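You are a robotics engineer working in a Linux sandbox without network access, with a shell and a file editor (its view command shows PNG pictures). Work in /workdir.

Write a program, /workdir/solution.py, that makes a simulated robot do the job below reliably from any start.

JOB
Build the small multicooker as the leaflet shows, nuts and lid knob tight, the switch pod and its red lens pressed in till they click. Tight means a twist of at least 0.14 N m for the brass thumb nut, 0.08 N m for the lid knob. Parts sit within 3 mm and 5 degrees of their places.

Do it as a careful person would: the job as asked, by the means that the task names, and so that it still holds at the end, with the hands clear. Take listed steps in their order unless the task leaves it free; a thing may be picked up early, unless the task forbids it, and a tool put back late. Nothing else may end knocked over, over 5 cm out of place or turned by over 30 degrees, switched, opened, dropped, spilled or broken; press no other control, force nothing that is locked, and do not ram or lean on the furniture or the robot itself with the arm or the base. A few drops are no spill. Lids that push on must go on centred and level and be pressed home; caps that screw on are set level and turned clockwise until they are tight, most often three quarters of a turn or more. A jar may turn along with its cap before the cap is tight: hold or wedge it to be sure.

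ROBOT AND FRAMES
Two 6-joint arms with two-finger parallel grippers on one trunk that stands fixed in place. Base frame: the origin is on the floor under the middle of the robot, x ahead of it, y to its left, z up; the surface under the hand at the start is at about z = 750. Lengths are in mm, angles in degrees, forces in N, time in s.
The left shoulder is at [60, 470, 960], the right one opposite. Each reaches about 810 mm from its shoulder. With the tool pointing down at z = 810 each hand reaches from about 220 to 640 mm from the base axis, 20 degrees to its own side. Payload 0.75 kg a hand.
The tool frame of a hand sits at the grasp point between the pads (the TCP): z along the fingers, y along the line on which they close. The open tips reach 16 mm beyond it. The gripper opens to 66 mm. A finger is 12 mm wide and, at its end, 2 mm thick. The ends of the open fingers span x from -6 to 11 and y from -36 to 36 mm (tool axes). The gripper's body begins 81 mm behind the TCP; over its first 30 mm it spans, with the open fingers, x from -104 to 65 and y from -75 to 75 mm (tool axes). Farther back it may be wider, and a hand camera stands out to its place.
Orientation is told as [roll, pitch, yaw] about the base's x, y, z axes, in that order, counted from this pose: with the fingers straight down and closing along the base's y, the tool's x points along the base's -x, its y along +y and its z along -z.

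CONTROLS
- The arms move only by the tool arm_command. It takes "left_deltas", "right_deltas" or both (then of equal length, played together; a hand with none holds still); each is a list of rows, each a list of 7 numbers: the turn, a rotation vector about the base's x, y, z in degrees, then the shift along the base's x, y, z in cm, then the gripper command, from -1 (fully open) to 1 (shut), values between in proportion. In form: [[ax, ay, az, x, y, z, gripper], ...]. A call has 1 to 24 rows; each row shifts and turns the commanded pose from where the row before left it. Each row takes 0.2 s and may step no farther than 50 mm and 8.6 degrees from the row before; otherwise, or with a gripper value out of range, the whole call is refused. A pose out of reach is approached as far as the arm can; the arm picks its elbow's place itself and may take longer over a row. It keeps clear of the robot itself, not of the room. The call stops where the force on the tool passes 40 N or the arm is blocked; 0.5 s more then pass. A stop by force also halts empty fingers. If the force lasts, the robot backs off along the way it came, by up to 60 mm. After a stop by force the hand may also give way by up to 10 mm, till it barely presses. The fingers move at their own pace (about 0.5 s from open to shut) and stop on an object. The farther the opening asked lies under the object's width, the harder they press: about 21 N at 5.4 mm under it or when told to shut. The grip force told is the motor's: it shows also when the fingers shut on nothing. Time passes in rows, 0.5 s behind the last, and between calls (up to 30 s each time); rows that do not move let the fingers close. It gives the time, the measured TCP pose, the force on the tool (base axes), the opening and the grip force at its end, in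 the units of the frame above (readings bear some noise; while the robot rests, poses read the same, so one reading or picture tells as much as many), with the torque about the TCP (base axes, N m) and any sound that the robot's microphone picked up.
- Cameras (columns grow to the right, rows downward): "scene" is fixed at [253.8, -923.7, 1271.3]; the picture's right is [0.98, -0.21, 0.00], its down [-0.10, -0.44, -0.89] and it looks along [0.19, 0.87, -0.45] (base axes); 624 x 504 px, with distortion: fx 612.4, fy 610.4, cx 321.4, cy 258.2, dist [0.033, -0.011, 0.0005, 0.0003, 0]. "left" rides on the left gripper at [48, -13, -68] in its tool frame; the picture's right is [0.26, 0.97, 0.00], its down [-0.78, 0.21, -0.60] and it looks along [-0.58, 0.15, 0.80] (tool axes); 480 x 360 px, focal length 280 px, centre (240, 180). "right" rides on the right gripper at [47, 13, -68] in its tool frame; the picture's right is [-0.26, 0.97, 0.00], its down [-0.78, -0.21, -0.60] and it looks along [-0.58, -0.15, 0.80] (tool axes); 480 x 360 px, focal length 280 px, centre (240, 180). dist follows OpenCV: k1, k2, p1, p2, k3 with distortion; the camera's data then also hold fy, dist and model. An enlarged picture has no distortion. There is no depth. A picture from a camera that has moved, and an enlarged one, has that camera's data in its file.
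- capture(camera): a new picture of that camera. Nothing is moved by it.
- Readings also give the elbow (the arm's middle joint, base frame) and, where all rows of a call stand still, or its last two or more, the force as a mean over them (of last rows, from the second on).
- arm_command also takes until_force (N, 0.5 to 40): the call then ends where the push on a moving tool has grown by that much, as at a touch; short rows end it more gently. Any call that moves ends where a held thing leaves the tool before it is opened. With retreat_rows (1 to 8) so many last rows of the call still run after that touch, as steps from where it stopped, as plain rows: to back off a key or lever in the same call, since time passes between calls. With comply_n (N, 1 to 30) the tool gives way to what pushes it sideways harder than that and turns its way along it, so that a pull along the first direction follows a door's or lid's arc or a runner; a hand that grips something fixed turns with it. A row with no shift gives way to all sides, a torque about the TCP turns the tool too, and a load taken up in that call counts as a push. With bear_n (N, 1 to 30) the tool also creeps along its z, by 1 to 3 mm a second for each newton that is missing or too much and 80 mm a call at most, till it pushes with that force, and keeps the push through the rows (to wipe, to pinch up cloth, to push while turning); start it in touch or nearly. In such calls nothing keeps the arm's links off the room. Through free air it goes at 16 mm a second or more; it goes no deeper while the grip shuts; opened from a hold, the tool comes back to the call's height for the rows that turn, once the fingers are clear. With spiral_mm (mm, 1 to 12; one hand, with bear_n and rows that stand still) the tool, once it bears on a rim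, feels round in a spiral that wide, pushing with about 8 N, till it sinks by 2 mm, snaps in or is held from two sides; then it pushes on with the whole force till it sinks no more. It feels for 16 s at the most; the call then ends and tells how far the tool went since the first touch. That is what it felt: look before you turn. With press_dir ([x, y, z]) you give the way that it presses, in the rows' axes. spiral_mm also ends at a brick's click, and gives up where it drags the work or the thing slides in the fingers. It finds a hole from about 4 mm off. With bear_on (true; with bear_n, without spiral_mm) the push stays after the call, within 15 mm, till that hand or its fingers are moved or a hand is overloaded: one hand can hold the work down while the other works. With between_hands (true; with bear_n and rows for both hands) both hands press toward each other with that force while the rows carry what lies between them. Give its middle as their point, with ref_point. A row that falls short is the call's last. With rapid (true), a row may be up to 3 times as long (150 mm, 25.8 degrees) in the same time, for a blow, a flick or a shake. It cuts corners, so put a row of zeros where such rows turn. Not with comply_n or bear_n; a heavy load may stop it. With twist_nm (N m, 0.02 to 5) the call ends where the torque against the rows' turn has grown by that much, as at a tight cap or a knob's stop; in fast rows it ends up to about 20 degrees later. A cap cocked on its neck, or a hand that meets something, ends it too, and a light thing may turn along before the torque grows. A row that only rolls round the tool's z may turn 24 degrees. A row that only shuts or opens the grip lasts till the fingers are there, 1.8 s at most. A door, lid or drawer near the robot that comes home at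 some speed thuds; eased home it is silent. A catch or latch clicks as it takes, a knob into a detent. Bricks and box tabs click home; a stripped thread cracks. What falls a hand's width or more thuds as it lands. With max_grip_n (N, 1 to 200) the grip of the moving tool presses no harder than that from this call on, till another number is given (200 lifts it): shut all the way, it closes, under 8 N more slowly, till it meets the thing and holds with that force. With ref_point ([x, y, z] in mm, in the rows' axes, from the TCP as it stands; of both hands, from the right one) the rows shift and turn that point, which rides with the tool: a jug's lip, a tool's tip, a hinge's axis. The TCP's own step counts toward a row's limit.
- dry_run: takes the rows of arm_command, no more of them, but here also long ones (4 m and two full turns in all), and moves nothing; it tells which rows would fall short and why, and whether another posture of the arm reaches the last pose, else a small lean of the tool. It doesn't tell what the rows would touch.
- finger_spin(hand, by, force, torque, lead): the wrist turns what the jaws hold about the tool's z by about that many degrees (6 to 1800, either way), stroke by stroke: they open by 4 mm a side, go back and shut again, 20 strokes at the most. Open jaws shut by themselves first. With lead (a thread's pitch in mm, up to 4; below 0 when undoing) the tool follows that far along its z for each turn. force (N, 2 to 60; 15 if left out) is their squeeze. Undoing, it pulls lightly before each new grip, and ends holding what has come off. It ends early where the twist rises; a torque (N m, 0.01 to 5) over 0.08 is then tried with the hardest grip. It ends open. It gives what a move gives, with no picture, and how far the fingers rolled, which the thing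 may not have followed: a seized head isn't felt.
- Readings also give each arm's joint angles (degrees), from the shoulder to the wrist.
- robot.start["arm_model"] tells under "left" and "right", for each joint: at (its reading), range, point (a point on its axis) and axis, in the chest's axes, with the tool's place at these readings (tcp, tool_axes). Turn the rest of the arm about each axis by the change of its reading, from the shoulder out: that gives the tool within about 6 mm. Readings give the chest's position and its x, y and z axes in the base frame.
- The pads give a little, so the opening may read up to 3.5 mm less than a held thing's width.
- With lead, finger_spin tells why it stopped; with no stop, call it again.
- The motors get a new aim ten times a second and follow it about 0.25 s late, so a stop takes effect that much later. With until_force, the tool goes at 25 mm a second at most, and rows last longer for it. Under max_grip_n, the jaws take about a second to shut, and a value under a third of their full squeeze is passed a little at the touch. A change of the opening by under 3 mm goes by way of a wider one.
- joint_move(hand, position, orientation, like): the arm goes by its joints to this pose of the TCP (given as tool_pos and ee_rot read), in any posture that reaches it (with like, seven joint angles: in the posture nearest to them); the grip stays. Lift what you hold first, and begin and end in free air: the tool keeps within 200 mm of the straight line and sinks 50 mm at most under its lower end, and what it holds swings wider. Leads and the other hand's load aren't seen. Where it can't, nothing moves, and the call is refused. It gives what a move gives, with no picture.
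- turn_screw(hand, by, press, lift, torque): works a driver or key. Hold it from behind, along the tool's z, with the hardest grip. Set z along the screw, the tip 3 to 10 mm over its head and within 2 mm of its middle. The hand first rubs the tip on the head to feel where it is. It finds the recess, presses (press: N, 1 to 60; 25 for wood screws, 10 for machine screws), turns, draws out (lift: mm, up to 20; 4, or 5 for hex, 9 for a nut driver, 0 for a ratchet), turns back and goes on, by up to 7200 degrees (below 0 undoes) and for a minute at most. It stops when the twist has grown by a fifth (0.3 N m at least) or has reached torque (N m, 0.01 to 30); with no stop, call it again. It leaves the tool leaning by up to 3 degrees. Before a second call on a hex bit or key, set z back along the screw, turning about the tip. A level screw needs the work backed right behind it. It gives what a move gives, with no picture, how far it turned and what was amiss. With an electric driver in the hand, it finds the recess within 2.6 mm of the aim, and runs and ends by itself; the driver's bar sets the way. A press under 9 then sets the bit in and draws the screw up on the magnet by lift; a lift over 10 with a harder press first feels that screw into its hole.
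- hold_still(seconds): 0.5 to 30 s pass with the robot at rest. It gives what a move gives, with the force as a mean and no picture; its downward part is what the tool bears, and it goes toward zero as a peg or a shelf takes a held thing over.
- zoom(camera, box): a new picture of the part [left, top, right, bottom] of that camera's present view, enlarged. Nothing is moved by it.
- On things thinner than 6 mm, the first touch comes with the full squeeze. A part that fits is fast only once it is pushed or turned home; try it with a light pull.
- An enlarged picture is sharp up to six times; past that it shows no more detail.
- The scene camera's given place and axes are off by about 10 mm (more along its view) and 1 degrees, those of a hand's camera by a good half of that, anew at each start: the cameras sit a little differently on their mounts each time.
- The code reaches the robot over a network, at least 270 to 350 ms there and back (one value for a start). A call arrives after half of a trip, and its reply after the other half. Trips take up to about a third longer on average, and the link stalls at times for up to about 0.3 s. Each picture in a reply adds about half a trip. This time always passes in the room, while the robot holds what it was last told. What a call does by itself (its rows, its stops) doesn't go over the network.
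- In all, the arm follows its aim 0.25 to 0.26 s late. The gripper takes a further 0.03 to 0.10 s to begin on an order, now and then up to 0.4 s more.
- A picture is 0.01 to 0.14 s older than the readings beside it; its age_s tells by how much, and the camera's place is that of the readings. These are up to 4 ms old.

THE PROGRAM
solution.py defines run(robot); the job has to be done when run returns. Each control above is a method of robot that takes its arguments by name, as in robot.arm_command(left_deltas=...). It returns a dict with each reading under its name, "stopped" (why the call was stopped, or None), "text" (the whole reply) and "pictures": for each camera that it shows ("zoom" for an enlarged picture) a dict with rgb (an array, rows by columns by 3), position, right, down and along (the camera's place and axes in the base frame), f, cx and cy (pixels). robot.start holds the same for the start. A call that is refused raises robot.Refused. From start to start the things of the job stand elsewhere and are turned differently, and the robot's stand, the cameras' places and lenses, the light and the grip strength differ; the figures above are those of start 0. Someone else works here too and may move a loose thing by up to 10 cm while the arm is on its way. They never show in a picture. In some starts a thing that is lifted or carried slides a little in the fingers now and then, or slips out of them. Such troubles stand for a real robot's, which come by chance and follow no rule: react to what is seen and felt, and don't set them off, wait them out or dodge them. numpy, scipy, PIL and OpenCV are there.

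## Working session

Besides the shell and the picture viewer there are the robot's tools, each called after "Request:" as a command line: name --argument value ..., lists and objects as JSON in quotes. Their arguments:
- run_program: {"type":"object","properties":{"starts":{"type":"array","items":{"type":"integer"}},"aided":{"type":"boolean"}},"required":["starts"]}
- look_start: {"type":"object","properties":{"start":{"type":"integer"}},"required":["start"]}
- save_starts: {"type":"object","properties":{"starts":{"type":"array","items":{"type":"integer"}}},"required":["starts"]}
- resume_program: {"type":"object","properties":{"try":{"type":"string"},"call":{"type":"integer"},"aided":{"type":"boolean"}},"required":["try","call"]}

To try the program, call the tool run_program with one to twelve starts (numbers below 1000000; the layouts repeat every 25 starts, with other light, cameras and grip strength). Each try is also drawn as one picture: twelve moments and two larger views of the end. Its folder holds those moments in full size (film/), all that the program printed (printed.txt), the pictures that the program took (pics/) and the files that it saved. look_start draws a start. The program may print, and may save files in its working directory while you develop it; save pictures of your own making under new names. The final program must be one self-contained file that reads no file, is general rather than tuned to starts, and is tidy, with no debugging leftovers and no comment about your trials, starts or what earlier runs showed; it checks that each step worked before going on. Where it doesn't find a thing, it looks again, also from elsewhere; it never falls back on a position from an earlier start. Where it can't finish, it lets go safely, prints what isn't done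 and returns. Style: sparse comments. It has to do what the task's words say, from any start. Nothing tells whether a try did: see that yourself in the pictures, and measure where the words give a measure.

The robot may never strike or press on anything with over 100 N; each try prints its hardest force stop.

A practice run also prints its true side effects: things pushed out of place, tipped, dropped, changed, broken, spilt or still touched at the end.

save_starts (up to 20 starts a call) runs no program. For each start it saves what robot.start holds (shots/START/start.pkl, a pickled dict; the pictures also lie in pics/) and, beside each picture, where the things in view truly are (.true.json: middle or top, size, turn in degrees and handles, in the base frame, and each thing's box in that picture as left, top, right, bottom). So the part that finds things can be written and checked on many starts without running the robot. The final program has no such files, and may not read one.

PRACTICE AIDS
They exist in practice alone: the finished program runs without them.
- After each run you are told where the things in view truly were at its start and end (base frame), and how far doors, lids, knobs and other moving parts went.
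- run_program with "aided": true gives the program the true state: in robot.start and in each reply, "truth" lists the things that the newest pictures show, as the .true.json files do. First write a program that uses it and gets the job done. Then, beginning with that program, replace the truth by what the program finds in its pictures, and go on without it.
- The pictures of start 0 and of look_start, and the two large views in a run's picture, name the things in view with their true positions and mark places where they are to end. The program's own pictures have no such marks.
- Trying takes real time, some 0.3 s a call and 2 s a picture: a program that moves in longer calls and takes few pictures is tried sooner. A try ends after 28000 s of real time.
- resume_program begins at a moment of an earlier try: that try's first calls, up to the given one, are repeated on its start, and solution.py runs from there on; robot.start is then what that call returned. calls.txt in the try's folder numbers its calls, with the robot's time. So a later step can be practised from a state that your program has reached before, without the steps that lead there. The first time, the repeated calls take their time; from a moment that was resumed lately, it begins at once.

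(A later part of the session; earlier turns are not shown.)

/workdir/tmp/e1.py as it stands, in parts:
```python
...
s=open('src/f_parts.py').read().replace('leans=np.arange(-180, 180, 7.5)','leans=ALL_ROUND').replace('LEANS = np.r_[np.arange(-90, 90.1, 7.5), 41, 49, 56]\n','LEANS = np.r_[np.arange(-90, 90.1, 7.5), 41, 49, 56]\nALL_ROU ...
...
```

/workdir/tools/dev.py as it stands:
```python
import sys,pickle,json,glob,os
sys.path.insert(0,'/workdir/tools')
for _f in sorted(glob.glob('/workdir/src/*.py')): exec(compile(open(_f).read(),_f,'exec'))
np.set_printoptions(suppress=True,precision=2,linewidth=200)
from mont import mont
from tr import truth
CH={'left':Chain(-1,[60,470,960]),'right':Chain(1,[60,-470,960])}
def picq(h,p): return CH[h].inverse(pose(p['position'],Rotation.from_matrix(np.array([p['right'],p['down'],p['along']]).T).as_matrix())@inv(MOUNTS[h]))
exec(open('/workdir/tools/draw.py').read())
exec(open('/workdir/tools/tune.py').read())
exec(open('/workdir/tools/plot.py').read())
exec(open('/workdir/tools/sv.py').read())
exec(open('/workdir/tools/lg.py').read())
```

```bash
cd /workdir; grep -n "PICK thermostat" -A45 runs/045_start9/trace.txt | cut -c1-160 | head -90
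```

```text
369: 491 PICK thermostat right [666. -32. 774.] tilt 53 -> [395.  -8. 762.] tilt 52
370- 492 travel right [627. -54. 834.] err [ -1.3  -1.2  -1.1  -1.4  -6.6 -15.1]
371- 494   search 0.44 share 0.64
372- 494 confirm thermostat True [ 0.9 -0.1  0.   1.4  1.  -0.2] tilt 1 drift [-0.1 -0.1 -0.1  0.4 -0.8  0. ]
373- 499   settle [ 0.1  4.6 -1.3] 5
374- 504   settle [-1.1  1.8 -0.4] 5
375- 505 picked True open 30.2 of 32.0
376- 506 travel right [385.  -6. 804.] err [ 0.7 -0.4  0.4 -4.4  7.4  3.2]
377- 507   size_up 0.40 len 823 [ 1.4  1.4 -1.7 -1.4 -1.1 -1.5] open 30.2
378- 509   touch [-0.1 -0.6 -0.4  0.2 -1.1  7.3] F [-4.8, -2.3, 10.7]
379- 511   touch [-0.3  0.2 -0.5  2.3 -4.5 -5.4] F [2.8, 5.8, -2.9]
380: 512 PICK thermostat right [395.  -8. 774.] tilt 0 -> seat tilt 0
381- 514 travel right [393.  -6. 854.] err [ 0.3  0.   0.1  1.5 -3.1 -1.5]
382- 516   search 0.45 share 0.65
383- 516 confirm thermostat False [-44.7 -24.9  -0.    0.3  -1.5   5.5] tilt 51 drift [0. 0. 0. 0. 0. 0.]
384- 516 picked False open 41.1 of 32.0
385: 516 PICK thermostat left [391.  -2. 775.] tilt 17 -> [395.  -8. 762.] tilt 38
386- 518 travel left [374.   9. 851.] err [-0.1 -0.1 -0.2 -2.  -0.9  0.5]
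387- 520   search 0.55 share 0.59
388- 520 confirm thermostat False [ 2.1 -5.6  7.4  4.4 -9.3  0.6] tilt 53 drift [0. 0. 0. 0. 0. 0.]
389- 520 picked False open 40.4 of 32.0
390: 520 PICK thermostat left [393. -12. 775.] tilt 23 -> [395.  -8. 762.] tilt 30
391- 521 travel left [374.   5. 849.] err [ 0.1  0.1 -0.   1.   0.5  0.1]
392- 523   search 0.63 share 0.67
393- 523 confirm thermostat False [ 7.7  0.8  5.8  0.7  3.2 -0.1] tilt 47 drift [0. 0. 0. 0. 0. 0.]
394- 523 picked False open 40.4 of 32.0
395: 523 PICK thermostat right [393. -11. 776.] tilt 39 -> seat tilt 8
396- 525 travel right [358.  17. 840.] err [ 0.4  0.1  0.6 -1.2  2.1  3.3]
397- 527   search 0.69 share 0.76
398- 527 confirm thermostat False [-8.4 -2.1 -5.5 -5.   0.4  0.2] tilt 54 drift [0. 0. 0. 0. 0. 0.]
399- 527 picked False open 41.4 of 32.0
400: 527 PICK thermostat left [389.  -8. 775.] tilt 24 -> [395.  -8. 762.] tilt 30
401- 530 travel left [368.  10. 849.] err [-0.2  0.2  0.  -3.2 -1.7  0.8]
402- 532   search 0.76 share 0.81
403- 532 confirm thermostat False [ 3.9 -0.3  3.8  3.6  0.1  2.8] tilt 52 drift [0. 0. 0. 0. 0. 0.]
404- 532 picked False open 40.4 of 32.0
405: 532 PICK thermostat left [392.  -9. 778.] tilt 22 -> [395.  -8. 762.] tilt 30
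406- 533 travel left [375.   9. 853.] err [ 0.2 -0.1  0.4  2.1  0.2 -0.6]
407- 535   search 0.65 share 0.70
408- 535 confirm thermostat True [-2.3  1.2 -3.2 -1.3  0.1  0.2] tilt 52 drift [0. 0. 0. 0. 0. 0.]
409- 536   settle [ 1.9 -1.7  1. ] 1
410- 538   settle [ 0.1 -1.4  0.8] 2
411- 539 picked True open 30.3 of 32.0
412- 541 travel left [385. -11. 806.] err [-0.3  0.1  0.3 -2.1 -1.2  2.1]
413- 542   size_up 0.78 len 1039 [-1.6 -2.9 -0.8 -0.4  1.3  0.2] open 30.3
414- 544   touch [-0.4 -0.5 -0.2 -3.5 -5.6  7.9] F [-4.4, 7.0, 6.7]
415- 546   touch [ 0.7  0.4  0.2  1.7  3.2 -4.8] F [2.4, -4.5, -1.6]
416: 547 PICK thermostat right [395.  -8. 774.] tilt 0 -> seat tilt 0
417- 550 travel right [393.  -6. 854.] err [-0.2 -0.1  0.9 -0.9  4.3  0.5]
418- 552   search 0.53 share 0.66
419- 552 confirm thermostat False [-48.3 -16.6  -0.   -5.1  -4.1   5.5] tilt 51 drift [0. 0. 0. 0. 0. 0.]
420- 552 picked False open 41.4 of 32.0
421: 552 PICK thermostat left [387.  -4. 775.] tilt 19 -> [395.  -8. 762.] tilt 38
422- 554 travel left [369.  10. 850.] err [ 0.3 -0.2 -0.7 -3.4 -2.1 -0.1]
423- 556   search 0.77 share 0.82
424- 556 confirm thermostat True [ 2.2 -0.5  1.5  2.8 -3.   2.1] tilt 49 drift [0. 0. 0. 0. 0. 0.]
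425- 558   settle [-1.2 -2.7 -1.1] 2
426- 560   settle [ 0.7  1.3 -0.4] 2
427- 561 ## Setback: the fingers missed the thermostat
428- 563   touch [ 0.3  0.2 -0.4 -2.2  0.3 -2.8] F [1.8, -6.2, -1.0]
429- 563 ===== thermostat t=1156 cpu=167 wall=2261
430: 563 PICK thermostat right [389.  -7. 777.] tilt 6 -> [395.  -8. 762.] tilt 45
431- 565 travel right [381.   3. 855.] err [ 0.2 -0.2  0.6 -0.6  1.3  1. ]
432- 567   search 0.05 share 0.22
433- 567   detect thermostat 0.26 [359.   4. 778.]
434- 568 travel right [ 395. -105.  965.] err [ 0.  -0.2 -0.2  4.3 -4.4  0. ]
435- 569   detect thermostat 0.29 [359.   4. 778.]
436- 570 travel right [ 420. -180.  965.] err [ 0.1 -0.3  0.1  1.3 -2.5  0.9]
437- 571   detect thermostat 0.29 [ 354. -227.  778.]
438- 573 travel left [440. 190. 961.] err [ 0.1  0.  -0.3 -2.   0.4 -0. ]
439- 574   detect thermostat 0.25 [359.   4. 778.]
440- 576 travel right [ 387. -207.  965.] err [-0.2 -0.   0.3  0.9  3.6 -0.9]
441- 577   detect thermostat 0.25 [359.   4. 778.]
442- 578 travel right [ 337. -207.  965.] err [-0.1 -0.2 -0.2 -1.2  0.1  1.1]
443- 579   detect thermostat 0.23 [359.   4. 778.]
444- 580 travel right [ 337. -157.  965.] err [-0.1  0.1  0.  -1.3 -0.1 -1.8]
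445- 581   detect thermostat 0.25 [359.   4. 779.]
446- 583 travel left [476. 165. 950.] err [ 0.2  0.2 -0.3 -1.9 -1.8 -0.9]
447- 584   detect thermostat 0.25 [359.   4. 779.]
448- 585 travel left [390. 165. 961.] err [-0.2 -0.1  0.1  0.1 -0.1 -0.3]
449- 586   detect thermostat 0.25 [359.   4. 779.]
450- 587 travel left [390. 115. 961.] err [-0.3 -0.   0.  -0.4  1.3 -0.2]
451- 588   detect thermostat 0.25 [359.   4. 779.]
452- 590 travel right [ 376. -444.  953.] err [-0.1  0.1  0.   1.6 -1.5 -2.6]
453- 591   detect thermostat 0.18 [ 348. -240.  778.]
454- 593 travel left [376. 453. 961.] err [-0.1  0.2 -0.   1.4  2.2 -1.2]
455- 594   detect thermostat 0.23 [402. 487. 778.]
456- 597 travel right [ 663. -415.  956.] err [-0.  -0.2  0.3  0.1  1.2  2. ]
457- 598   detect thermostat 0.22 [ 677. -422.  766.]
458- 602 travel left [668. 417. 965.] err [-0.3  0.1 -0.1 -0.8 -0.5  1.6]
```

View /workdir/runs/045_start9/film.png

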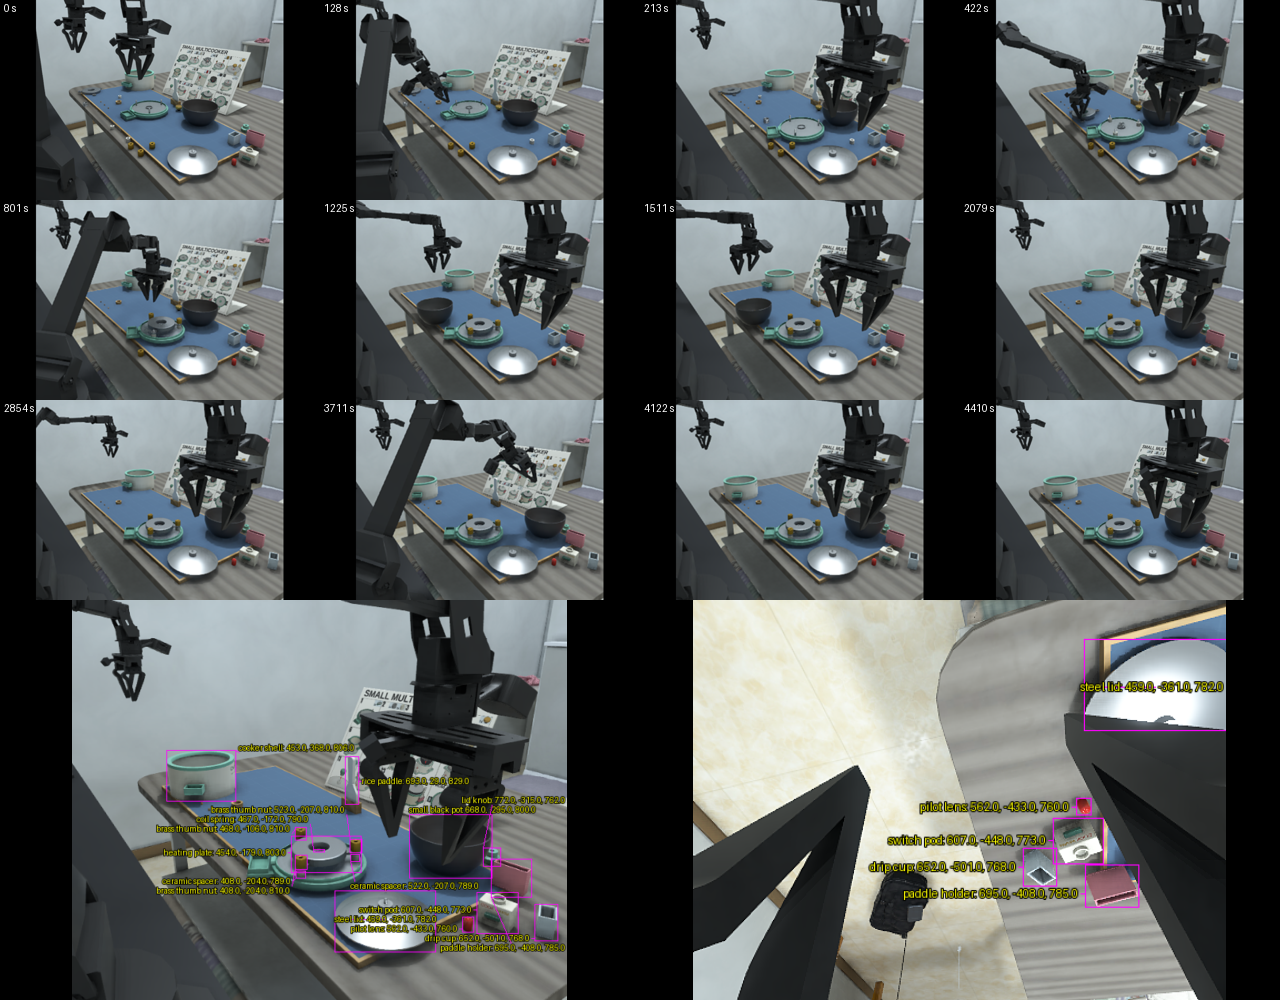

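```bash
cd /workdir && sed -n 345,368p runs/045_start9/trace.txt | cut -c1-160; python tools/show.py 045_start9 507r 515r 516r 542r 551r 566r; cat tools/show.py | head -30
```

```text
 462 regrip 0.74 h 0.3 z 0.0 moved [-1.2 -1.6] in hand [ 2.  -0.1 27.2] 18.3 t 933
 463   roll -4->1 tw 0.17 open 18.2 F [2.8, 1.0, -0.6]
 464   roll 1->7 tw 0.21 open 18.3 F [-0.1, -0.9, 0.5]
 465   roll 7->12 tw 0.24 open 18.3 F [0.4, 1.0, -1.0]
 466   roll 12->18 tw 0.33 open 18.2 F [0.1, -1.0, -0.5]
 469   settle [-0.8  0.4  0.2] 0
 470 regrip 0.78 h 0.3 z 0.1 moved [-1.   0.6] in hand [ 1.9  0.5 27.5] 18.3 t 944
 471   roll 18->23 tw 0.33 open 18.4 F [0.6, 1.4, 0.5]
 473   touch [0.1 0.2 0.  0.2 0.8 0.7] F [-0.5, 0.7, -2.3]
 476   cooker 0.34/0.52 len 7048 [-3.6  2.4 -3.4  0. ]
 476   parent 0.62 len 5026 [ 0.1 -0.1  0.5  0.2 -0.5 -0.1]
 476 inspect 0.76/0.80 [ 0.  -0.3 -0.  -0.1] [ 0.2  1.5 -0.  -0.8  0.1  1. ]
 476 built nut TRUE [-0.4 -2.4  0. ] tilt 0 yaw 0 age 0
 476 ===== thermostat t=950 cpu=134 wall=1859
 476 PICK pot right [ 658. -174.  799.] tilt 17 -> [475.  92. 762.] tilt 17
 477 travel right [ 589. -210.  900.] err [-0.  -0.  -0.2  1.2 -1.3  1.8]
 478 confirm pot True [ 0.  -0.1  0.   2.9  0.4  0. ] tilt 0 drift [0. 0. 0. 0. 0. 0.]
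 479   settle [-0.5  0.3 -0.2] 1
 483   settle [-0.2  1.1 -0. ] 4
 484 picked True open 2.4 of 3.0
 485 travel right [416.  52. 856.] err [-0.6  0.8  0.5 -4.8 -0.4 -5.1]
 486   size_up 0.65 len 294 [-9.7 22.1 -0.5 25.4 12.1  3.5] open 2.4
 488   touch [  0.1  -0.    0.3 -28.5 -44.9  -4.5] F [-2.8, -2.6, 7.4]
 490   touch [-0.8  1.   0.4 -2.5 -5.3 -9.1] F [4.0, 6.9, -1.2]
# show.py RUN call call ... : pictures with the model as believed at the next picture (suffix r = raw)
exec(open('/workdir/tools/dev.py').read())
L,S=load_run(sys.argv[1]); ks=sorted(L); ims=[]
for a in sys.argv[2:]:
    k=max(j for j in ks if j<=int(a.rstrip("rb"))); e=L[k]; nx=[L[j] for j in ks if j>k and L[j]['things'] and norm(gap(L[j]['camera'],e['camera']))>1e-3]
    it=[] if a.endswith('r') else items_of(e,None if a.endswith('b') else nx[0] if nx else dict(things=[t for t,_ in S['things']],held=None))
    ims.append(label(overlay(view_of(e),it,k=1),a))
tile(ims,min(3,len(ims)))
```

View /workdir/tmp/m.png

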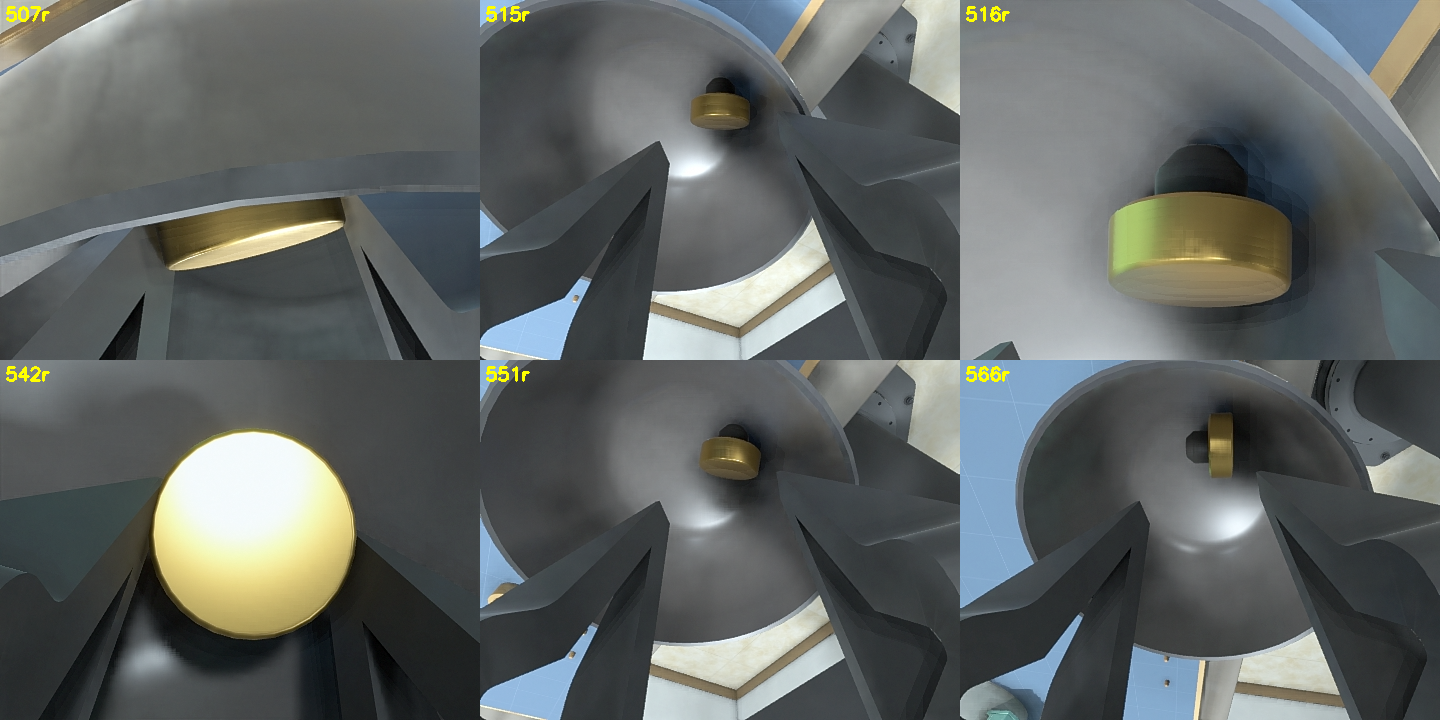

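```bash
cd /workdir && grep -n "PICK\|##\|picked\|STOPPED" runs/045_start7/trace.txt | cut -c1-150 | head -100
```

```text
53:  73 PICK base right [442. -71. 785.] tilt 0 -> seat tilt 0
58:  83 picked True open 56.9 of 57.2
63:  88 PICK paddle right [587. -72. 829.] tilt 51 -> [548. 113. 771.] tilt 38
68:  94 picked True open 16.2 of 18.0
73: 102 PICK spring right [623. -59. 770.] tilt 38 -> [ 610. -601.  750.] tilt 38
77: 106 STOPPED arm_command stopped in row 3 (right hand): the force on the tool passed its limit at 40 N (the readings are from after the stop); the 
78: 106 ## Setback: stopped in row 3 (right hand): the force on the tool passed its limit at 40 N (the readings are from after the stop); the commande
81: 107 PICK spring right [623. -59. 770.] tilt 38 -> [ 610. -601.  750.] tilt 38
87: 117 ## Setback: the fingers do not get round the spring
90: 118 PICK spring right [624. -61. 770.] tilt 45 -> [ 610. -601.  750.] tilt 45
96: 129 picked True open 22.4 of 23.6
101: 137 PICK spring right [ 610. -601.  758.] tilt 0 -> seat tilt 0
107: 144 picked True open 22.8 of 23.6
123: 157 PICK spacer left [611.  56. 769.] tilt 41 -> [290.  29. 762.] tilt 41
129: 165 ## Setback: the fingers do not get round the spacer
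131: 165 PICK spacer left [612.  52. 769.] tilt 38 -> [290.  29. 762.] tilt 38
135: 170 STOPPED arm_command stopped in row 3 (left hand): the force on the tool passed its limit at 40 N (the readings are from after the stop); the 
136: 170 ## Setback: stopped in row 3 (left hand): the force on the tool passed its limit at 40 N (the readings are from after the stop); the commande
139: 171 PICK spacer left [611.  56. 769.] tilt 38 -> [290.  29. 762.] tilt 38
145: 181 picked True open 14.1 of 16.0
150: 189 PICK spacer right [290.  29. 769.] tilt 0 -> seat tilt 0
156: 198 picked True open 14.6 of 16.0
172: 210 PICK plate left [375. 274. 768.] tilt 1 -> [340. 219. 762.] tilt 0
177: 216 picked True open 30.6 of 30.7
182: 223 PICK shell left [584. 227. 806.] tilt 2 -> [520. 289. 762.] tilt 2
187: 225 picked False open 19.9 of 10.6
188: 225 PICK shell left [571. 221. 808.] tilt 3 -> [520. 289. 762.] tilt 2
193: 231 picked True open 9.8 of 10.6
198: 238 PICK spacer left [647.  36. 757.] tilt 49 -> [480. 159. 762.] tilt 49
204: 245 picked True open 14.9 of 16.0
209: 252 PICK spacer left [480. 159. 769.] tilt 8 -> seat tilt 8
215: 258 picked True open 13.8 of 16.0
235: 274 PICK spacer left [247. 290. 757.] tilt 0 -> [290.  29. 762.] tilt 0
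241: 281 picked True open 13.8 of 16.0
246: 288 PICK spacer right [290.  29. 769.] tilt 0 -> seat tilt 0
252: 299 picked True open 14.5 of 16.0
268: 311 PICK plate left [340. 219. 769.] tilt 22 -> seat tilt 22
273: 318 picked True open 32.8 of 30.7
294: 335 PICK nut right [ 443. -282.  771.] tilt 0 -> seat tilt 0
300: 343 picked True open 18.3 of 19.6
335: 402 STOPPED arm_command stopped in row 13 (right hand): the torque grew by the amount asked; the commanded pose is now the measured one
350: 420 PICK nut right [ 247. -245.  760.] tilt 0 -> [ 560. -472.  772.] tilt 0
356: 428 picked True open 18.8 of 19.6
361: 435 PICK nut right [ 560. -481.  772.] tilt 45 -> [ 370. -371.  762.] tilt 45
367: 441 picked True open 18.8 of 19.6
372: 449 PICK nut right [ 370. -371.  771.] tilt 0 -> seat tilt 0
378: 455 picked True open 18.0 of 19.6
411: 513 STOPPED arm_command stopped in row 14 (right hand): the torque grew by the amount asked; the commanded pose is now the measured one
427: 532 PICK nut right [ 650. -317.  759.] tilt 8 -> [ 360. -361.  762.] tilt 7
433: 541 picked True open 18.3 of 19.6
438: 549 PICK nut right [ 360. -361.  771.] tilt 0 -> seat tilt 0
444: 555 picked True open 18.6 of 19.6
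477: 606 STOPPED arm_command stopped in row 13 (right hand): the torque grew by the amount asked; the commanded pose is now the measured one
493: 626 PICK thermostat right [384.  63. 774.] tilt 15 -> [ 540. -491.  762.] tilt 15
499: 636 picked True open 29.8 of 32.0
504: 644 PICK thermostat right [ 540. -491.  774.] tilt 0 -> seat tilt 0
510: 650 picked True open 29.9 of 32.0
525: 661 PICK shell left [520. 289. 806.] tilt 15 -> seat tilt 15
530: 669 picked True open 8.7 of 10.6
573: 704 PICK pod right [ 615. -415.  785.] tilt 9 -> seat tilt 8
579: 710 picked True open 48.7 of 50.0
601: 731 PICK lens right [ 408. -262.  773.] tilt 0 -> seat tilt 0
607: 738 picked True open 12.4 of 14.0
630: 762 PICK pot right [ 548. -260.  800.] tilt 8 -> seat tilt 8
635: 767 picked True open 2.6 of 3.0
638: 769 ## Setback: the pot has slid in the fingers
658: 782 ## Setback: the pot is not on its seat
660: 782 PICK pot right [ 389. -106.  861.] tilt 6 -> seat tilt 8
683: 802 picked False open 65.7 of 3.0
684: 802 PICK pot right [ 392. -106.  851.] tilt 8 -> seat tilt 8
746: 873 ## Setback: the pot cannot be found
753: 879 PICK pot right [ 393. -104.  855.] tilt 3 -> seat tilt 8
758: 888 ## Setback: the fingers missed the pot
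761: 890 PICK pot right [ 391. -100.  853.] tilt 12 -> seat tilt 8
767: 894 picked False open 66.3 of 3.0
768: 894 PICK pot right [ 388. -108.  847.] tilt 9 -> seat tilt 8
773: 901 picked True open 3.6 of 3.0
804: 926 PICK lid right [ 372. -524.  781.] tilt 10 -> seat tilt 0
809: 936 picked True open 21.2 of 22.0
810: 937 STOPPED arm_command stopped in row 9 (right hand): the held thing left the tool; the commanded pose is now the measured one
811: 937 ## Setback: stopped in row 9 (right hand): the held thing left the tool; the commanded pose is now the measured one
815: 940 PICK lid right [ 373. -528.  779.] tilt 9 -> seat tilt 0
820: 945 picked True open 21.2 of 22.0
838: 957 PICK knob right [ 248. -314.  763.] tilt 0 -> seat tilt 0
844: 964 picked True open 32.5 of 33.6
895:1026 STOPPED arm_command stopped in row 2 (right hand): the torque grew by the amount asked; the commanded pose is now the measured one
924:1058 PICK cup right [ 633. -534.  769.] tilt 1 -> seat tilt 0
930:1064 picked True open 34.9 of 36.0
948:1079 PICK holder right [ 521. -401.  785.] tilt 0 -> seat tilt 0
954:1087 picked True open 55.3 of 56.0
970:1100 PICK paddle left [490.  79. 766.] tilt 8 -> [330. 236. 771.] tilt 8
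976:1106 picked False open 65.8 of 18.0
977:1106 ## Setback: no hand can take the paddle to its place
979:1106 ## Setback: no hand can take the paddle to its place
981:1106 ## Setback: no hand can take the paddle to its place
983:1106 ## Setback: no hand can take the paddle to its place
985:1106 ## Setback: no hand can take the paddle to its place
987:1106 ## Setback: no hand can take the paddle to its place
989:1106 ## Setback: no hand can take the paddle to its place
991:1106 ## Setback: no hand can take the paddle to its place
```

```bash
cd /workdir && for s in 0 2 7 9; do echo == $s; grep -A14 "PICK pot" runs/045_start$s/trace.txt | grep "PICK\|size_up\|##" | cut -c1-150; done; python tools/show.py 045_start9 486 486r
```

```text
== 0
 734 PICK pot right [ 561. -161.  799.] tilt 16 -> seat tilt 17
 737 PICK pot right [ 500. -194.  800.] tilt 17 -> seat tilt 17
 745 ## Setback: the fingers do not get round the pot
 746 PICK pot right [ 501. -194.  799.] tilt 17 -> seat tilt 17
 754   size_up 0.43 len 372 [-0.6  0.   0.  -0.4  0.2 -0.2] open 4.1
 756   size_up 0.47 len 380 [-8.2 28.4 -0.1 43.  10.9 -3.1] open 4.1
 756 ## Setback: the pot has slid in the fingers
 758   size_up 0.40 len 364 [-11.2  25.3   1.   36.2  15.3  -4.6] open 4.0
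 763 PICK pot right [ 478. -241.  800.] tilt 17 -> seat tilt 17
 765 PICK pot right [ 521. -241.  800.] tilt 17 -> seat tilt 17
 774   size_up 0.64 len 601 [-2.   1.5  1.4  4.4  2.9  2.9] open 2.5
 776   size_up 0.63 len 604 [-2.   1.7  1.6  5.   2.9  2.6] open 2.5
 778   size_up 0.63 len 593 [-2.   1.8  1.5  5.1  2.9  2.8] open 2.5
 780   size_up 0.62 len 593 [-2.   1.9  1.6  5.3  2.9  2.7] open 2.5
== 2
 599 PICK pot right [530. -98. 799.] tilt 8 -> seat tilt 8
 608   size_up 0.53 len 328 [ 0.1 -0.8 -1.4  2.   0.5  2.2] open 2.5
 610   size_up 0.55 len 345 [ 0.1 -0.3 -1.4  2.6  0.6  1.8] open 2.6
 612   size_up 0.53 len 328 [ 0.1 -1.  -1.4  1.6  0.6  2.2] open 2.6
== 7
 762 PICK pot right [ 548. -260.  800.] tilt 8 -> seat tilt 8
 769   size_up 0.58 len 344 [ -9.2  17.2  -1.4  27.4  12.5 -13.2] open 2.3
 769 ## Setback: the pot has slid in the fingers
 771   size_up 0.54 len 326 [-10.3  17.9  -1.3  28.1  13.9 -15. ] open 2.3
 773   size_up 0.60 len 319 [-10.2  17.5  -1.4  27.7  13.9 -14.7] open 2.3
 782 PICK pot right [ 389. -106.  861.] tilt 6 -> seat tilt 8
 802 PICK pot right [ 392. -106.  851.] tilt 8 -> seat tilt 8
 879 PICK pot right [ 393. -104.  855.] tilt 3 -> seat tilt 8
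 888 ## Setback: the fingers missed the pot
 890 PICK pot right [ 391. -100.  853.] tilt 12 -> seat tilt 8
 894 PICK pot right [ 388. -108.  847.] tilt 9 -> seat tilt 8
 903   size_up 0.63 len 589 [ 0.8  1.  -0.6 -0.1 -1.2 -2. ] open 3.5
 905   size_up 0.62 len 592 [ 1.   3.6  0.   4.4 -1.6 -1.7] open 3.5
 907   size_up 0.60 len 589 [ 0.9  1.1 -0.6  0.  -1.4 -2.1] open 3.5
 909   size_up 0.63 len 588 [ 1.   1.1 -0.6  0.1 -1.4 -2.1] open 3.5
== 9
 476 PICK pot right [ 658. -174.  799.] tilt 17 -> [475.  92. 762.] tilt 17
 486   size_up 0.65 len 294 [-9.7 22.1 -0.5 25.4 12.1  3.5] open 2.4
 491 PICK thermostat right [666. -32. 774.] tilt 53 -> [395.  -8. 762.] tilt 52
 760 PICK pot right [475.  92. 800.] tilt 17 -> [ 665. -288.  762.] tilt 17
 766 PICK pot right [380.  29. 800.] tilt 8 -> [ 665. -288.  762.] tilt 8
 775   size_up 0.51 len 547 [-4.9 -0.6  2.3  2.2  7.   4.7] open 2.6
 780 PICK thermostat right [394.  58. 774.] tilt 14 -> [ 405. -488.  750.] tilt 45
```

```bash
cd /workdir && python tools/show.py 045_start7 769 && cp tmp/m.png tmp/m1.png && python tools/show.py 045_start9 486 && cp tmp/m.png tmp/m2.png && python tools/show.py 045_start0 756 && cp tmp/m.png tmp/m3.png && python tools/show.py 045_start0 776 && cp tmp/m.png tmp/m4.png&& python tools/show.py 045_start2 610 && cp tmp/m.png tmp/m5.png && python tools/show.py 045_start7 905 && python -c "
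import cv2,numpy as np
i=[cv2.imread('tmp/m%s.png'%k) for k in (1,2,3,4,5,'')]
cv2.imwrite('tmp/m.png',np.vstack([np.hstack(i[:3]),np.hstack(i[3:])]))"; cat tools/lg.py
```

```text
NAMES=[k.name for k in KINDS.values() for _ in range(COUNTS[k.name])]
def load_run(d):
    d=glob.glob('/workdir/runs/'+d)[0]; L=pickle.load(open(d+'/log.pkl','rb')); out={}
    st=sorted(glob.glob(d+'/state_*.pkl'),key=lambda f:int(f.split('_')[-1][:-4])); S=pickle.load(open(st[-1],'rb')) if st else None
    fs=[f for f in sorted(glob.glob(d+'/pics/*.png'),key=lambda f:int(os.path.basename(f).split('_')[0])) if not os.path.basename(f).startswith('000')]
    cs=[int(l.split()[0]) for l in open(d+'/calls.txt') if l.split()[-1] in ('capture','zoom')]
    m=dict(zip(cs[::-1],fs[::-1]))
    for e in L:
        if e['call'] in m: e['file']=m[e['call']]; e['dir']=d; out[e['call']]=e
    return out,S
def pic_of(e): return dict(rgb=np.ascontiguousarray(cv2.imread(e['file'])[...,::-1]),f=e['f'],cx=e['middle'][0],cy=e['middle'][1])
def view_of(e):
    v=View(pic_of(e),e['camera'],e['white'])
    if e['held'] is not None: v.hiders=[(FINGER,e['tool']@np.diag([1,s,1,1])@pose(EY*(e['opening']+1)/2)) for s in (1,-1)]
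    else:
        for c in finger_corners(e['opening'],2.): v.cover(apply(e['tool'],c))
    return v
def items_of(e,nxt=None):
    Ts=list((nxt or e)['things'] or [])
    if e['held'] is not None: Ts[e['held']]=e['tool']@(nxt if nxt and nxt['held']==e['held'] else e)['hold']
    return [(KINDS[n].shape,T) for n,T in zip(NAMES,Ts) if T is not None]
def tile(ims,cols,name='tmp/m.png'):
    ims=list(ims)+[ims[0]*0]*(-len(ims)%cols)
    cv2.imwrite('/workdir/'+name,np.vstack([np.hstack(ims[i:i+cols]) for i in range(0,len(ims),cols)])[...,::-1])
def label(im,t): cv2.putText(im,str(t),(5,20),0,.6,(255,255,0),2); return im
```

View /workdir/tmp/m.png

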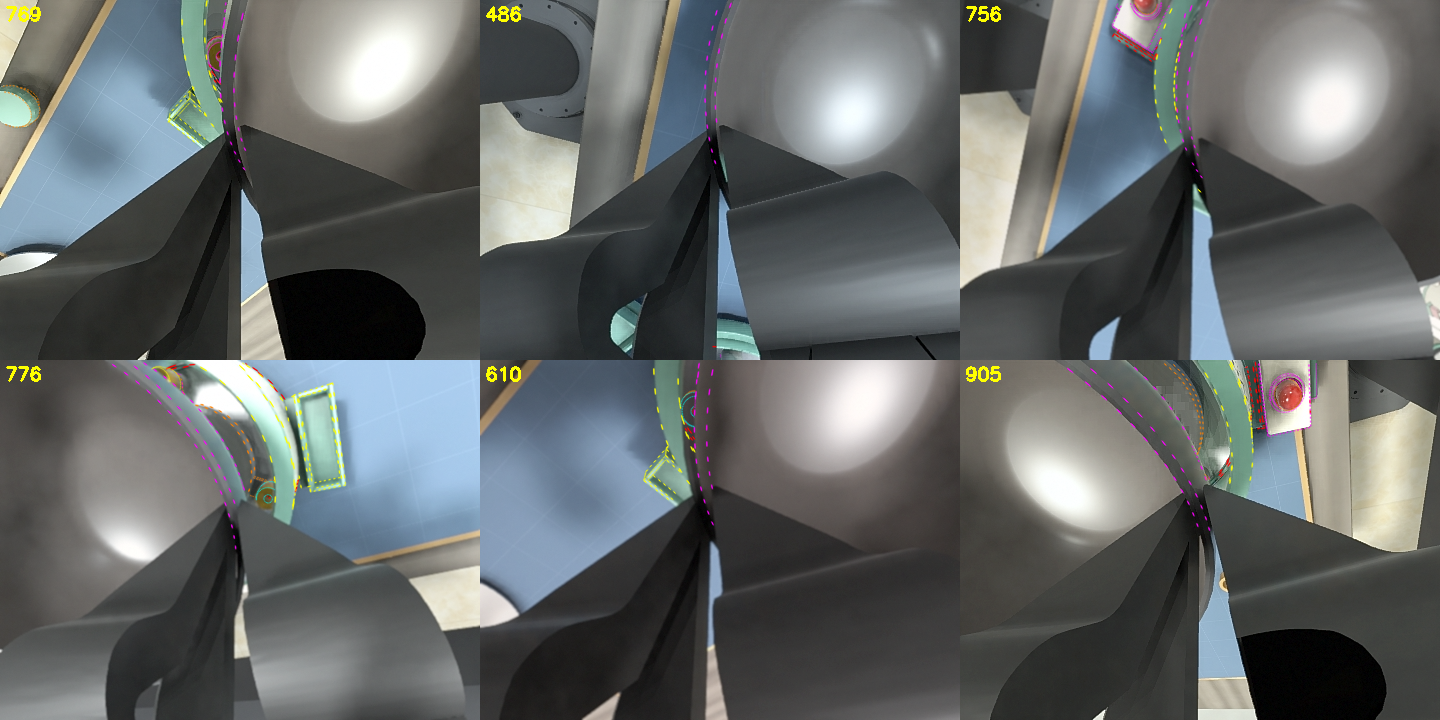

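```bash
cd /workdir && sed -n '63,100p;123,146p;970,978p' runs/045_start7/trace.txt | cut -c1-170; cat tmp/jl.py; python tmp/jl.py 045_start7 103 128 | cut -c1-220
```

```text
  88 PICK paddle right [587. -72. 829.] tilt 51 -> [548. 113. 771.] tilt 38
  90 travel right [542. -70. 893.] err [ 0.3  0.3 -0.4 -1.6  1.9  0.1]
  91 confirm paddle True [ 0.2  0.2  1.3  1.4 -0.1 -0.7] tilt 2 drift [ 0.  -0.   0.   0.2  0.3  0.2]
  92   settle [-0.  -1.5  0.7] 1
  93   settle [-0.3  0.1  0.4] 1
  94 picked True open 16.2 of 18.0
  96 travel right [472.  68. 794.] err [ 0.9 -0.9 -0.3  3.4  1.8 17.4]
  97   size_up 0.58 len 602 [  6.1 -43.3   0.2  -9.6  -3.3 -63.9] open 16.2
  99   touch [  2.7  -2.1  -0.5 -65.3 -67.3   4.3] F [7.2, 11.9, 11.1]
 101   touch [ -0.3  -0.2  -1.    0.9  -4.9 -14.4] F [4.3, 7.0, -2.6]
 102 PICK spring right [623. -59. 770.] tilt 38 -> [ 610. -601.  750.] tilt 38
 103 travel right [594. -67. 837.] err [ -0.7   1.7  -1.6  -2.4 -10.5 -26.8]
 105   search 0.61 share 0.86
 105 confirm spring True [-0.4  0.1 -0.   0.3  0.  -0.2] tilt 0 drift [ 0.1  0.1  0.1 -0.2  1.6 -0.4]
 106 STOPPED arm_command stopped in row 3 (right hand): the force on the tool passed its limit at 40 N (the readings are from after the stop); the commanded pose is now t
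 106 ## Setback: stopped in row 3 (right hand): the force on the tool passed its limit at 40 N (the readings are from after the stop); the commanded pose is now the measu
 107   touch [-0.2  0.6 -0.2 -4.1 -1.9 -2.9] F [6.5, 4.4, -2.2]
 107 ===== spring t=344 cpu=150 wall=543
 107 PICK spring right [623. -59. 770.] tilt 38 -> [ 610. -601.  750.] tilt 38
 108 travel right [595. -67. 836.] err [ 0.   0.3 -0.3 -5.7 -0.9 -0.1]
 110   search 0.73 share 0.83
 110 confirm spring True [-0.2 -0.1 -0.   0.6 -2.  -0. ] tilt 0 drift [0. 0. 0. 0. 0. 0.]
 112   settle [-0.8  0.4 -0.9] 2
 117   settle [2.7 1.2 0.7] 5
 117 ## Setback: the fingers do not get round the spring
 118   touch [ -0.8   0.9  -0.1  -3.   -3.4 -11.6] F [6.4, 6.0, -2.7]
 118 ===== spring t=364 cpu=155 wall=581
 118 PICK spring right [624. -61. 770.] tilt 45 -> [ 610. -601.  750.] tilt 45
 119 travel right [589. -61. 832.] err [-0.3  1.  -0.1 -4.  -1.2 -8.8]
 121   search 0.52 share 0.74
 121 confirm spring True [-0.1 -0.1  0.  -0.5 -1.8 -0. ] tilt 0 drift [0. 0. 0. 0. 0. 0.]
 123   settle [-1.1 -0.9 -0.4] 2
 128   settle [ 1.9 -0.4  0.8] 5
 129 picked True open 22.4 of 23.6
 131 travel right [ 609. -603.  790.] err [-1.1  0.  -0.4 -3.5 -5.4 -4.5]
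 132   size_up 0.73 len 965 [-0.1  1.7 -0.3  2.2 -0.5 -0.3] open 22.4
 134   touch [-0.4 -0.2 -0.2  1.  -1.6  1.9] F [-4.7, 1.8, 4.3]
 136   touch [-0.1  0.4  0.   0.1  1.3 -3.4] F [6.3, -3.3, -4.0]
 157 PICK spacer left [611.  56. 769.] tilt 41 -> [290.  29. 762.] tilt 41
 159 travel left [574.  56. 831.] err [ 0.1  0.3  0.  -3.7 -2.3 -1.5]
 161   search 0.48 share 0.64
 161 confirm spacer True [-0.1 -0.6 -0.   1.  -3.8  0.2] tilt 1 drift [0. 0. 0. 0. 0. 0.]
 163   settle [10.7  0.3  4.9] 2
 165   settle [16.7 17.9 21.6] 2
 165 ## Setback: the fingers do not get round the spacer
 165 ===== spacer t=457 cpu=171 wall=738
 165 PICK spacer left [612.  52. 769.] tilt 38 -> [290.  29. 762.] tilt 38
 167 travel left [573.  52. 830.] err [ -3.6  -3.4  -3.7 -13.1  14.4 -52. ]
 169   search 0.45 share 0.65
 169 confirm spacer True [-0.3 -0.3 -0.  -1.   3.5 -0. ] tilt 1 drift [ 0.1 -0.3  0.1  0.9  1.4 -0.1]
 170 STOPPED arm_command stopped in row 3 (left hand): the force on the tool passed its limit at 40 N (the readings are from after the stop); the commanded pose is now th
 170 ## Setback: stopped in row 3 (left hand): the force on the tool passed its limit at 40 N (the readings are from after the stop); the commanded pose is now the measur
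 171   touch [-0.   0.7  0.8 -1.7  3.  -5.4] F [4.7, -4.7, -2.9]
 171 ===== spacer t=473 cpu=174 wall=787
 171 PICK spacer left [611.  56. 769.] tilt 38 -> [290.  29. 762.] tilt 38
 172 travel left [572.  56. 829.] err [ 0.2  0.1  0.4 -1.3  2.4 -1.5]
 174   search 0.56 share 0.71
 174 confirm spacer True [0.2 0.1 0.  0.  0.2 0. ] tilt 1 drift [ 0.  -0.2  0.   0.8  0.8  0.2]
 175   settle [ 0.3 -0.4  0.1] 1
 180   settle [ 1.8  1.3 -1.6] 5
 181 picked True open 14.1 of 16.0
 183 travel left [301.  32. 791.] err [-0.3 -0.7 -0.3 -1.3  1.7 -4.4]
1100 PICK paddle left [490.  79. 766.] tilt 8 -> [330. 236. 771.] tilt 8
1103 travel left [466.  65. 842.] err [-0.1 -0.3 -0.3 -1.3 -3.1  0.5]
1104   detect paddle 0.00 None
1105 travel left [504. 186. 956.] err [ 0.2  0.3  0.1  1.2  3.2 -1.7]
1106 found [('paddle', 433, 14, 767, 90)]
1106 confirm paddle False [-156.5  -81.1    0.3  -54.7  -70.1    0.8] tilt 90 drift [-0.1 -0.3 -0.   0.2  0.  -0. ]
1106 picked False open 65.8 of 18.0
1106 ## Setback: no hand can take the paddle to its place
1106 ===== paddle t=2377 cpu=483 wall=4295
import pickle,sys,numpy as np
np.set_printoptions(suppress=True,precision=1,linewidth=200)
J=pickle.load(open('runs/%s/joints.pkl'%sys.argv[1],'rb'))
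a,b=int(sys.argv[2]),int(sys.argv[3])
for j in J:
    if a<=j['call']<=b: print(j['call'],j['hand'],'n',len(j['rows']),'q0',j['q0'],'want',j['at'],'got',j['q'],j['stopped'])
103 right n 11 q0 [50.6 61.5 34.9  6.  82.3 19.5] want [ 42.4  52.6  57.  -26.8  36.9  43.1] got [ 41.8  54.2  58.5 -27.6  36.   45.3] None
106 right n 2 q0 [ 41.8  54.2  58.5 -27.6  36.   45.3] want [ 41.5  60.7  47.8 -25.9  38.   41.2] got [ 41.6  57.6  53.3 -27.   36.2  43.8] stopped in row 3 (right hand): the force on the tool passed its limit at 40 N (t
107 right n 8 q0 [ 41.6  57.6  53.3 -27.   36.2  43.8] want [ 42.9  47.2  63.5 -27.8  36.9  45.4] got [ 43.   46.7  64.6 -27.8  36.9  45.7] None
108 right n 5 q0 [ 43.   46.7  64.6 -27.8  36.9  45.7] want [ 42.4  53.   56.2 -26.7  37.7  42.8] got [ 42.7  51.9  58.1 -27.2  37.3  43.9] None
111 right n 3 q0 [ 42.7  51.9  58.1 -27.2  37.3  43.9] want [ 41.4  60.8  47.8 -25.9  37.9  41.1] got [ 41.4  60.8  48.  -25.8  38.1  40.6] None
112 right n 1 q0 [ 41.4  60.8  48.  -25.8  38.1  40.6] want [ 41.4  60.8  47.6 -25.6  38.1  40.8] got [ 41.3  60.9  47.5 -25.6  38.1  40.5] None
113 right n 3 q0 [ 41.3  60.9  47.5 -25.6  38.1  40.5] want [ 41.1  64.7  42.8 -25.1  38.7  39.9] got [ 41.   64.8  42.2 -24.7  39.1  39.4] None
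114 right n 1 q0 [ 41.   64.8  42.2 -24.7  39.1  39.4] want [ 41.   64.8  42.6 -24.9  38.9  39.7] got [ 41.   64.9  42.1 -25.1  38.9  39.9] None
115 right n 1 q0 [ 41.   64.9  42.1 -25.1  38.9  39.9] want [ 41.   64.6  42.9 -24.9  38.6  39.7] got [ 40.9  64.8  42.3 -24.5  38.7  39.6] None
116 right n 1 q0 [ 40.9  64.8  42.3 -24.5  38.7  39.6] want [ 41.1  64.8  42.5 -25.   39.   39.8] got [ 40.9  64.5  42.8 -25.   38.7  40.1] None
117 right n 1 q0 [ 40.9  64.5  42.8 -25.   38.7  40.1] want [ 41.1  64.7  42.8 -25.1  38.7  39.9] got [ 40.9  64.5  43.  -25.4  38.3  40. ] None
118 right n 8 q0 [ 40.9  64.5  43.  -25.4  38.3  40. ] want [ 42.1  52.6  56.7 -27.2  37.2  42.8] got [ 42.1  53.2  57.4 -27.3  37.1  43. ] None
119 right n 7 q0 [ 42.1  53.2  57.4 -27.3  37.1  43. ] want [ 47.3  56.1  54.2 -47.5  43.9  73.6] got [ 47.4  56.4  55.  -47.   43.8  73.8] None
122 right n 2 q0 [ 47.4  56.4  55.  -47.   43.8  73.8] want [ 45.6  63.4  46.3 -46.6  43.3  71.4] got [ 45.4  63.2  47.  -46.2  43.1  71.2] None
123 right n 1 q0 [ 45.4  63.2  47.  -46.2  43.1  71.2] want [ 45.6  63.4  46.3 -46.6  43.3  71.4] got [ 45.7  63.9  45.3 -46.1  44.   71. ] None
124 right n 3 q0 [ 45.7  63.9  45.3 -46.1  44.   71. ] want [ 44.9  67.2  41.2 -45.5  43.7  69.6] got [ 45.1  67.2  40.9 -45.2  43.7  69. ] None
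125 right n 1 q0 [ 45.1  67.2  40.9 -45.2  43.7  69. ] want [ 44.9  67.2  41.4 -45.6  43.6  69.7] got [ 45.1  67.2  41.4 -46.4  42.9  69.8] None
126 right n 1 q0 [ 45.1  67.2  41.4 -46.4  42.9  69.8] want [ 45.1  67.2  41.6 -46.4  43.6  70.5] got [ 45.1  67.1  41.6 -46.4  42.9  70. ] None
127 right n 1 q0 [ 45.1  67.1  41.6 -46.4  42.9  70. ] want [ 45.1  67.1  41.8 -46.6  43.4  70.7] got [ 45.   67.1  41.5 -46.4  43.3  70.3] None
128 right n 1 q0 [ 45.   67.1  41.5 -46.4  43.3  70.3] want [ 45.   67.1  41.8 -46.4  43.4  70.4] got [ 45.   67.1  41.5 -46.4  43.5  70.5] None
```

```bash
cd /workdir && python tmp/jl.py 045_start7 94 102 | cut -c1-220; python tools/show.py 045_start7 91b 97r 97b 105r 1104r 1106
```

```text
96 right n 33 q0 [ 48.3  50.6  64.8 -60.2  40.4 -93.6] want [ 58.   59.2  52.2 -28.3  36.   45.3] got [ 58.   57.8  52.  -28.7  36.4  45.5] None
98 right n 16 q0 [ 58.   57.8  52.  -28.7  36.4  45.5] want [50.8 77.2 11.2  6.2 93.8 19.2] got [51.5 69.5 26.6  6.  83.3 17.8] None
99 right n 6 q0 [51.5 69.5 26.6  6.  83.3 17.8] want [50.8 77.8 11.2  6.2 93.2 19.1] got [51.4 68.5 28.7  6.3 81.5 18.7] None
101 right n 3 q0 [51.6 66.8 32.1  6.4 78.8 18.9] want [51.4 65.6 31.6  6.4 80.5 19. ] got [51.2 65.1 35.4  6.1 77.3 19.4] None
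102 right n 3 q0 [51.2 65.1 35.4  6.1 77.3 19.4] want [51.  63.4 27.4  6.3 86.9 19.4] got [50.6 61.5 34.9  6.  82.3 19.5] None
```

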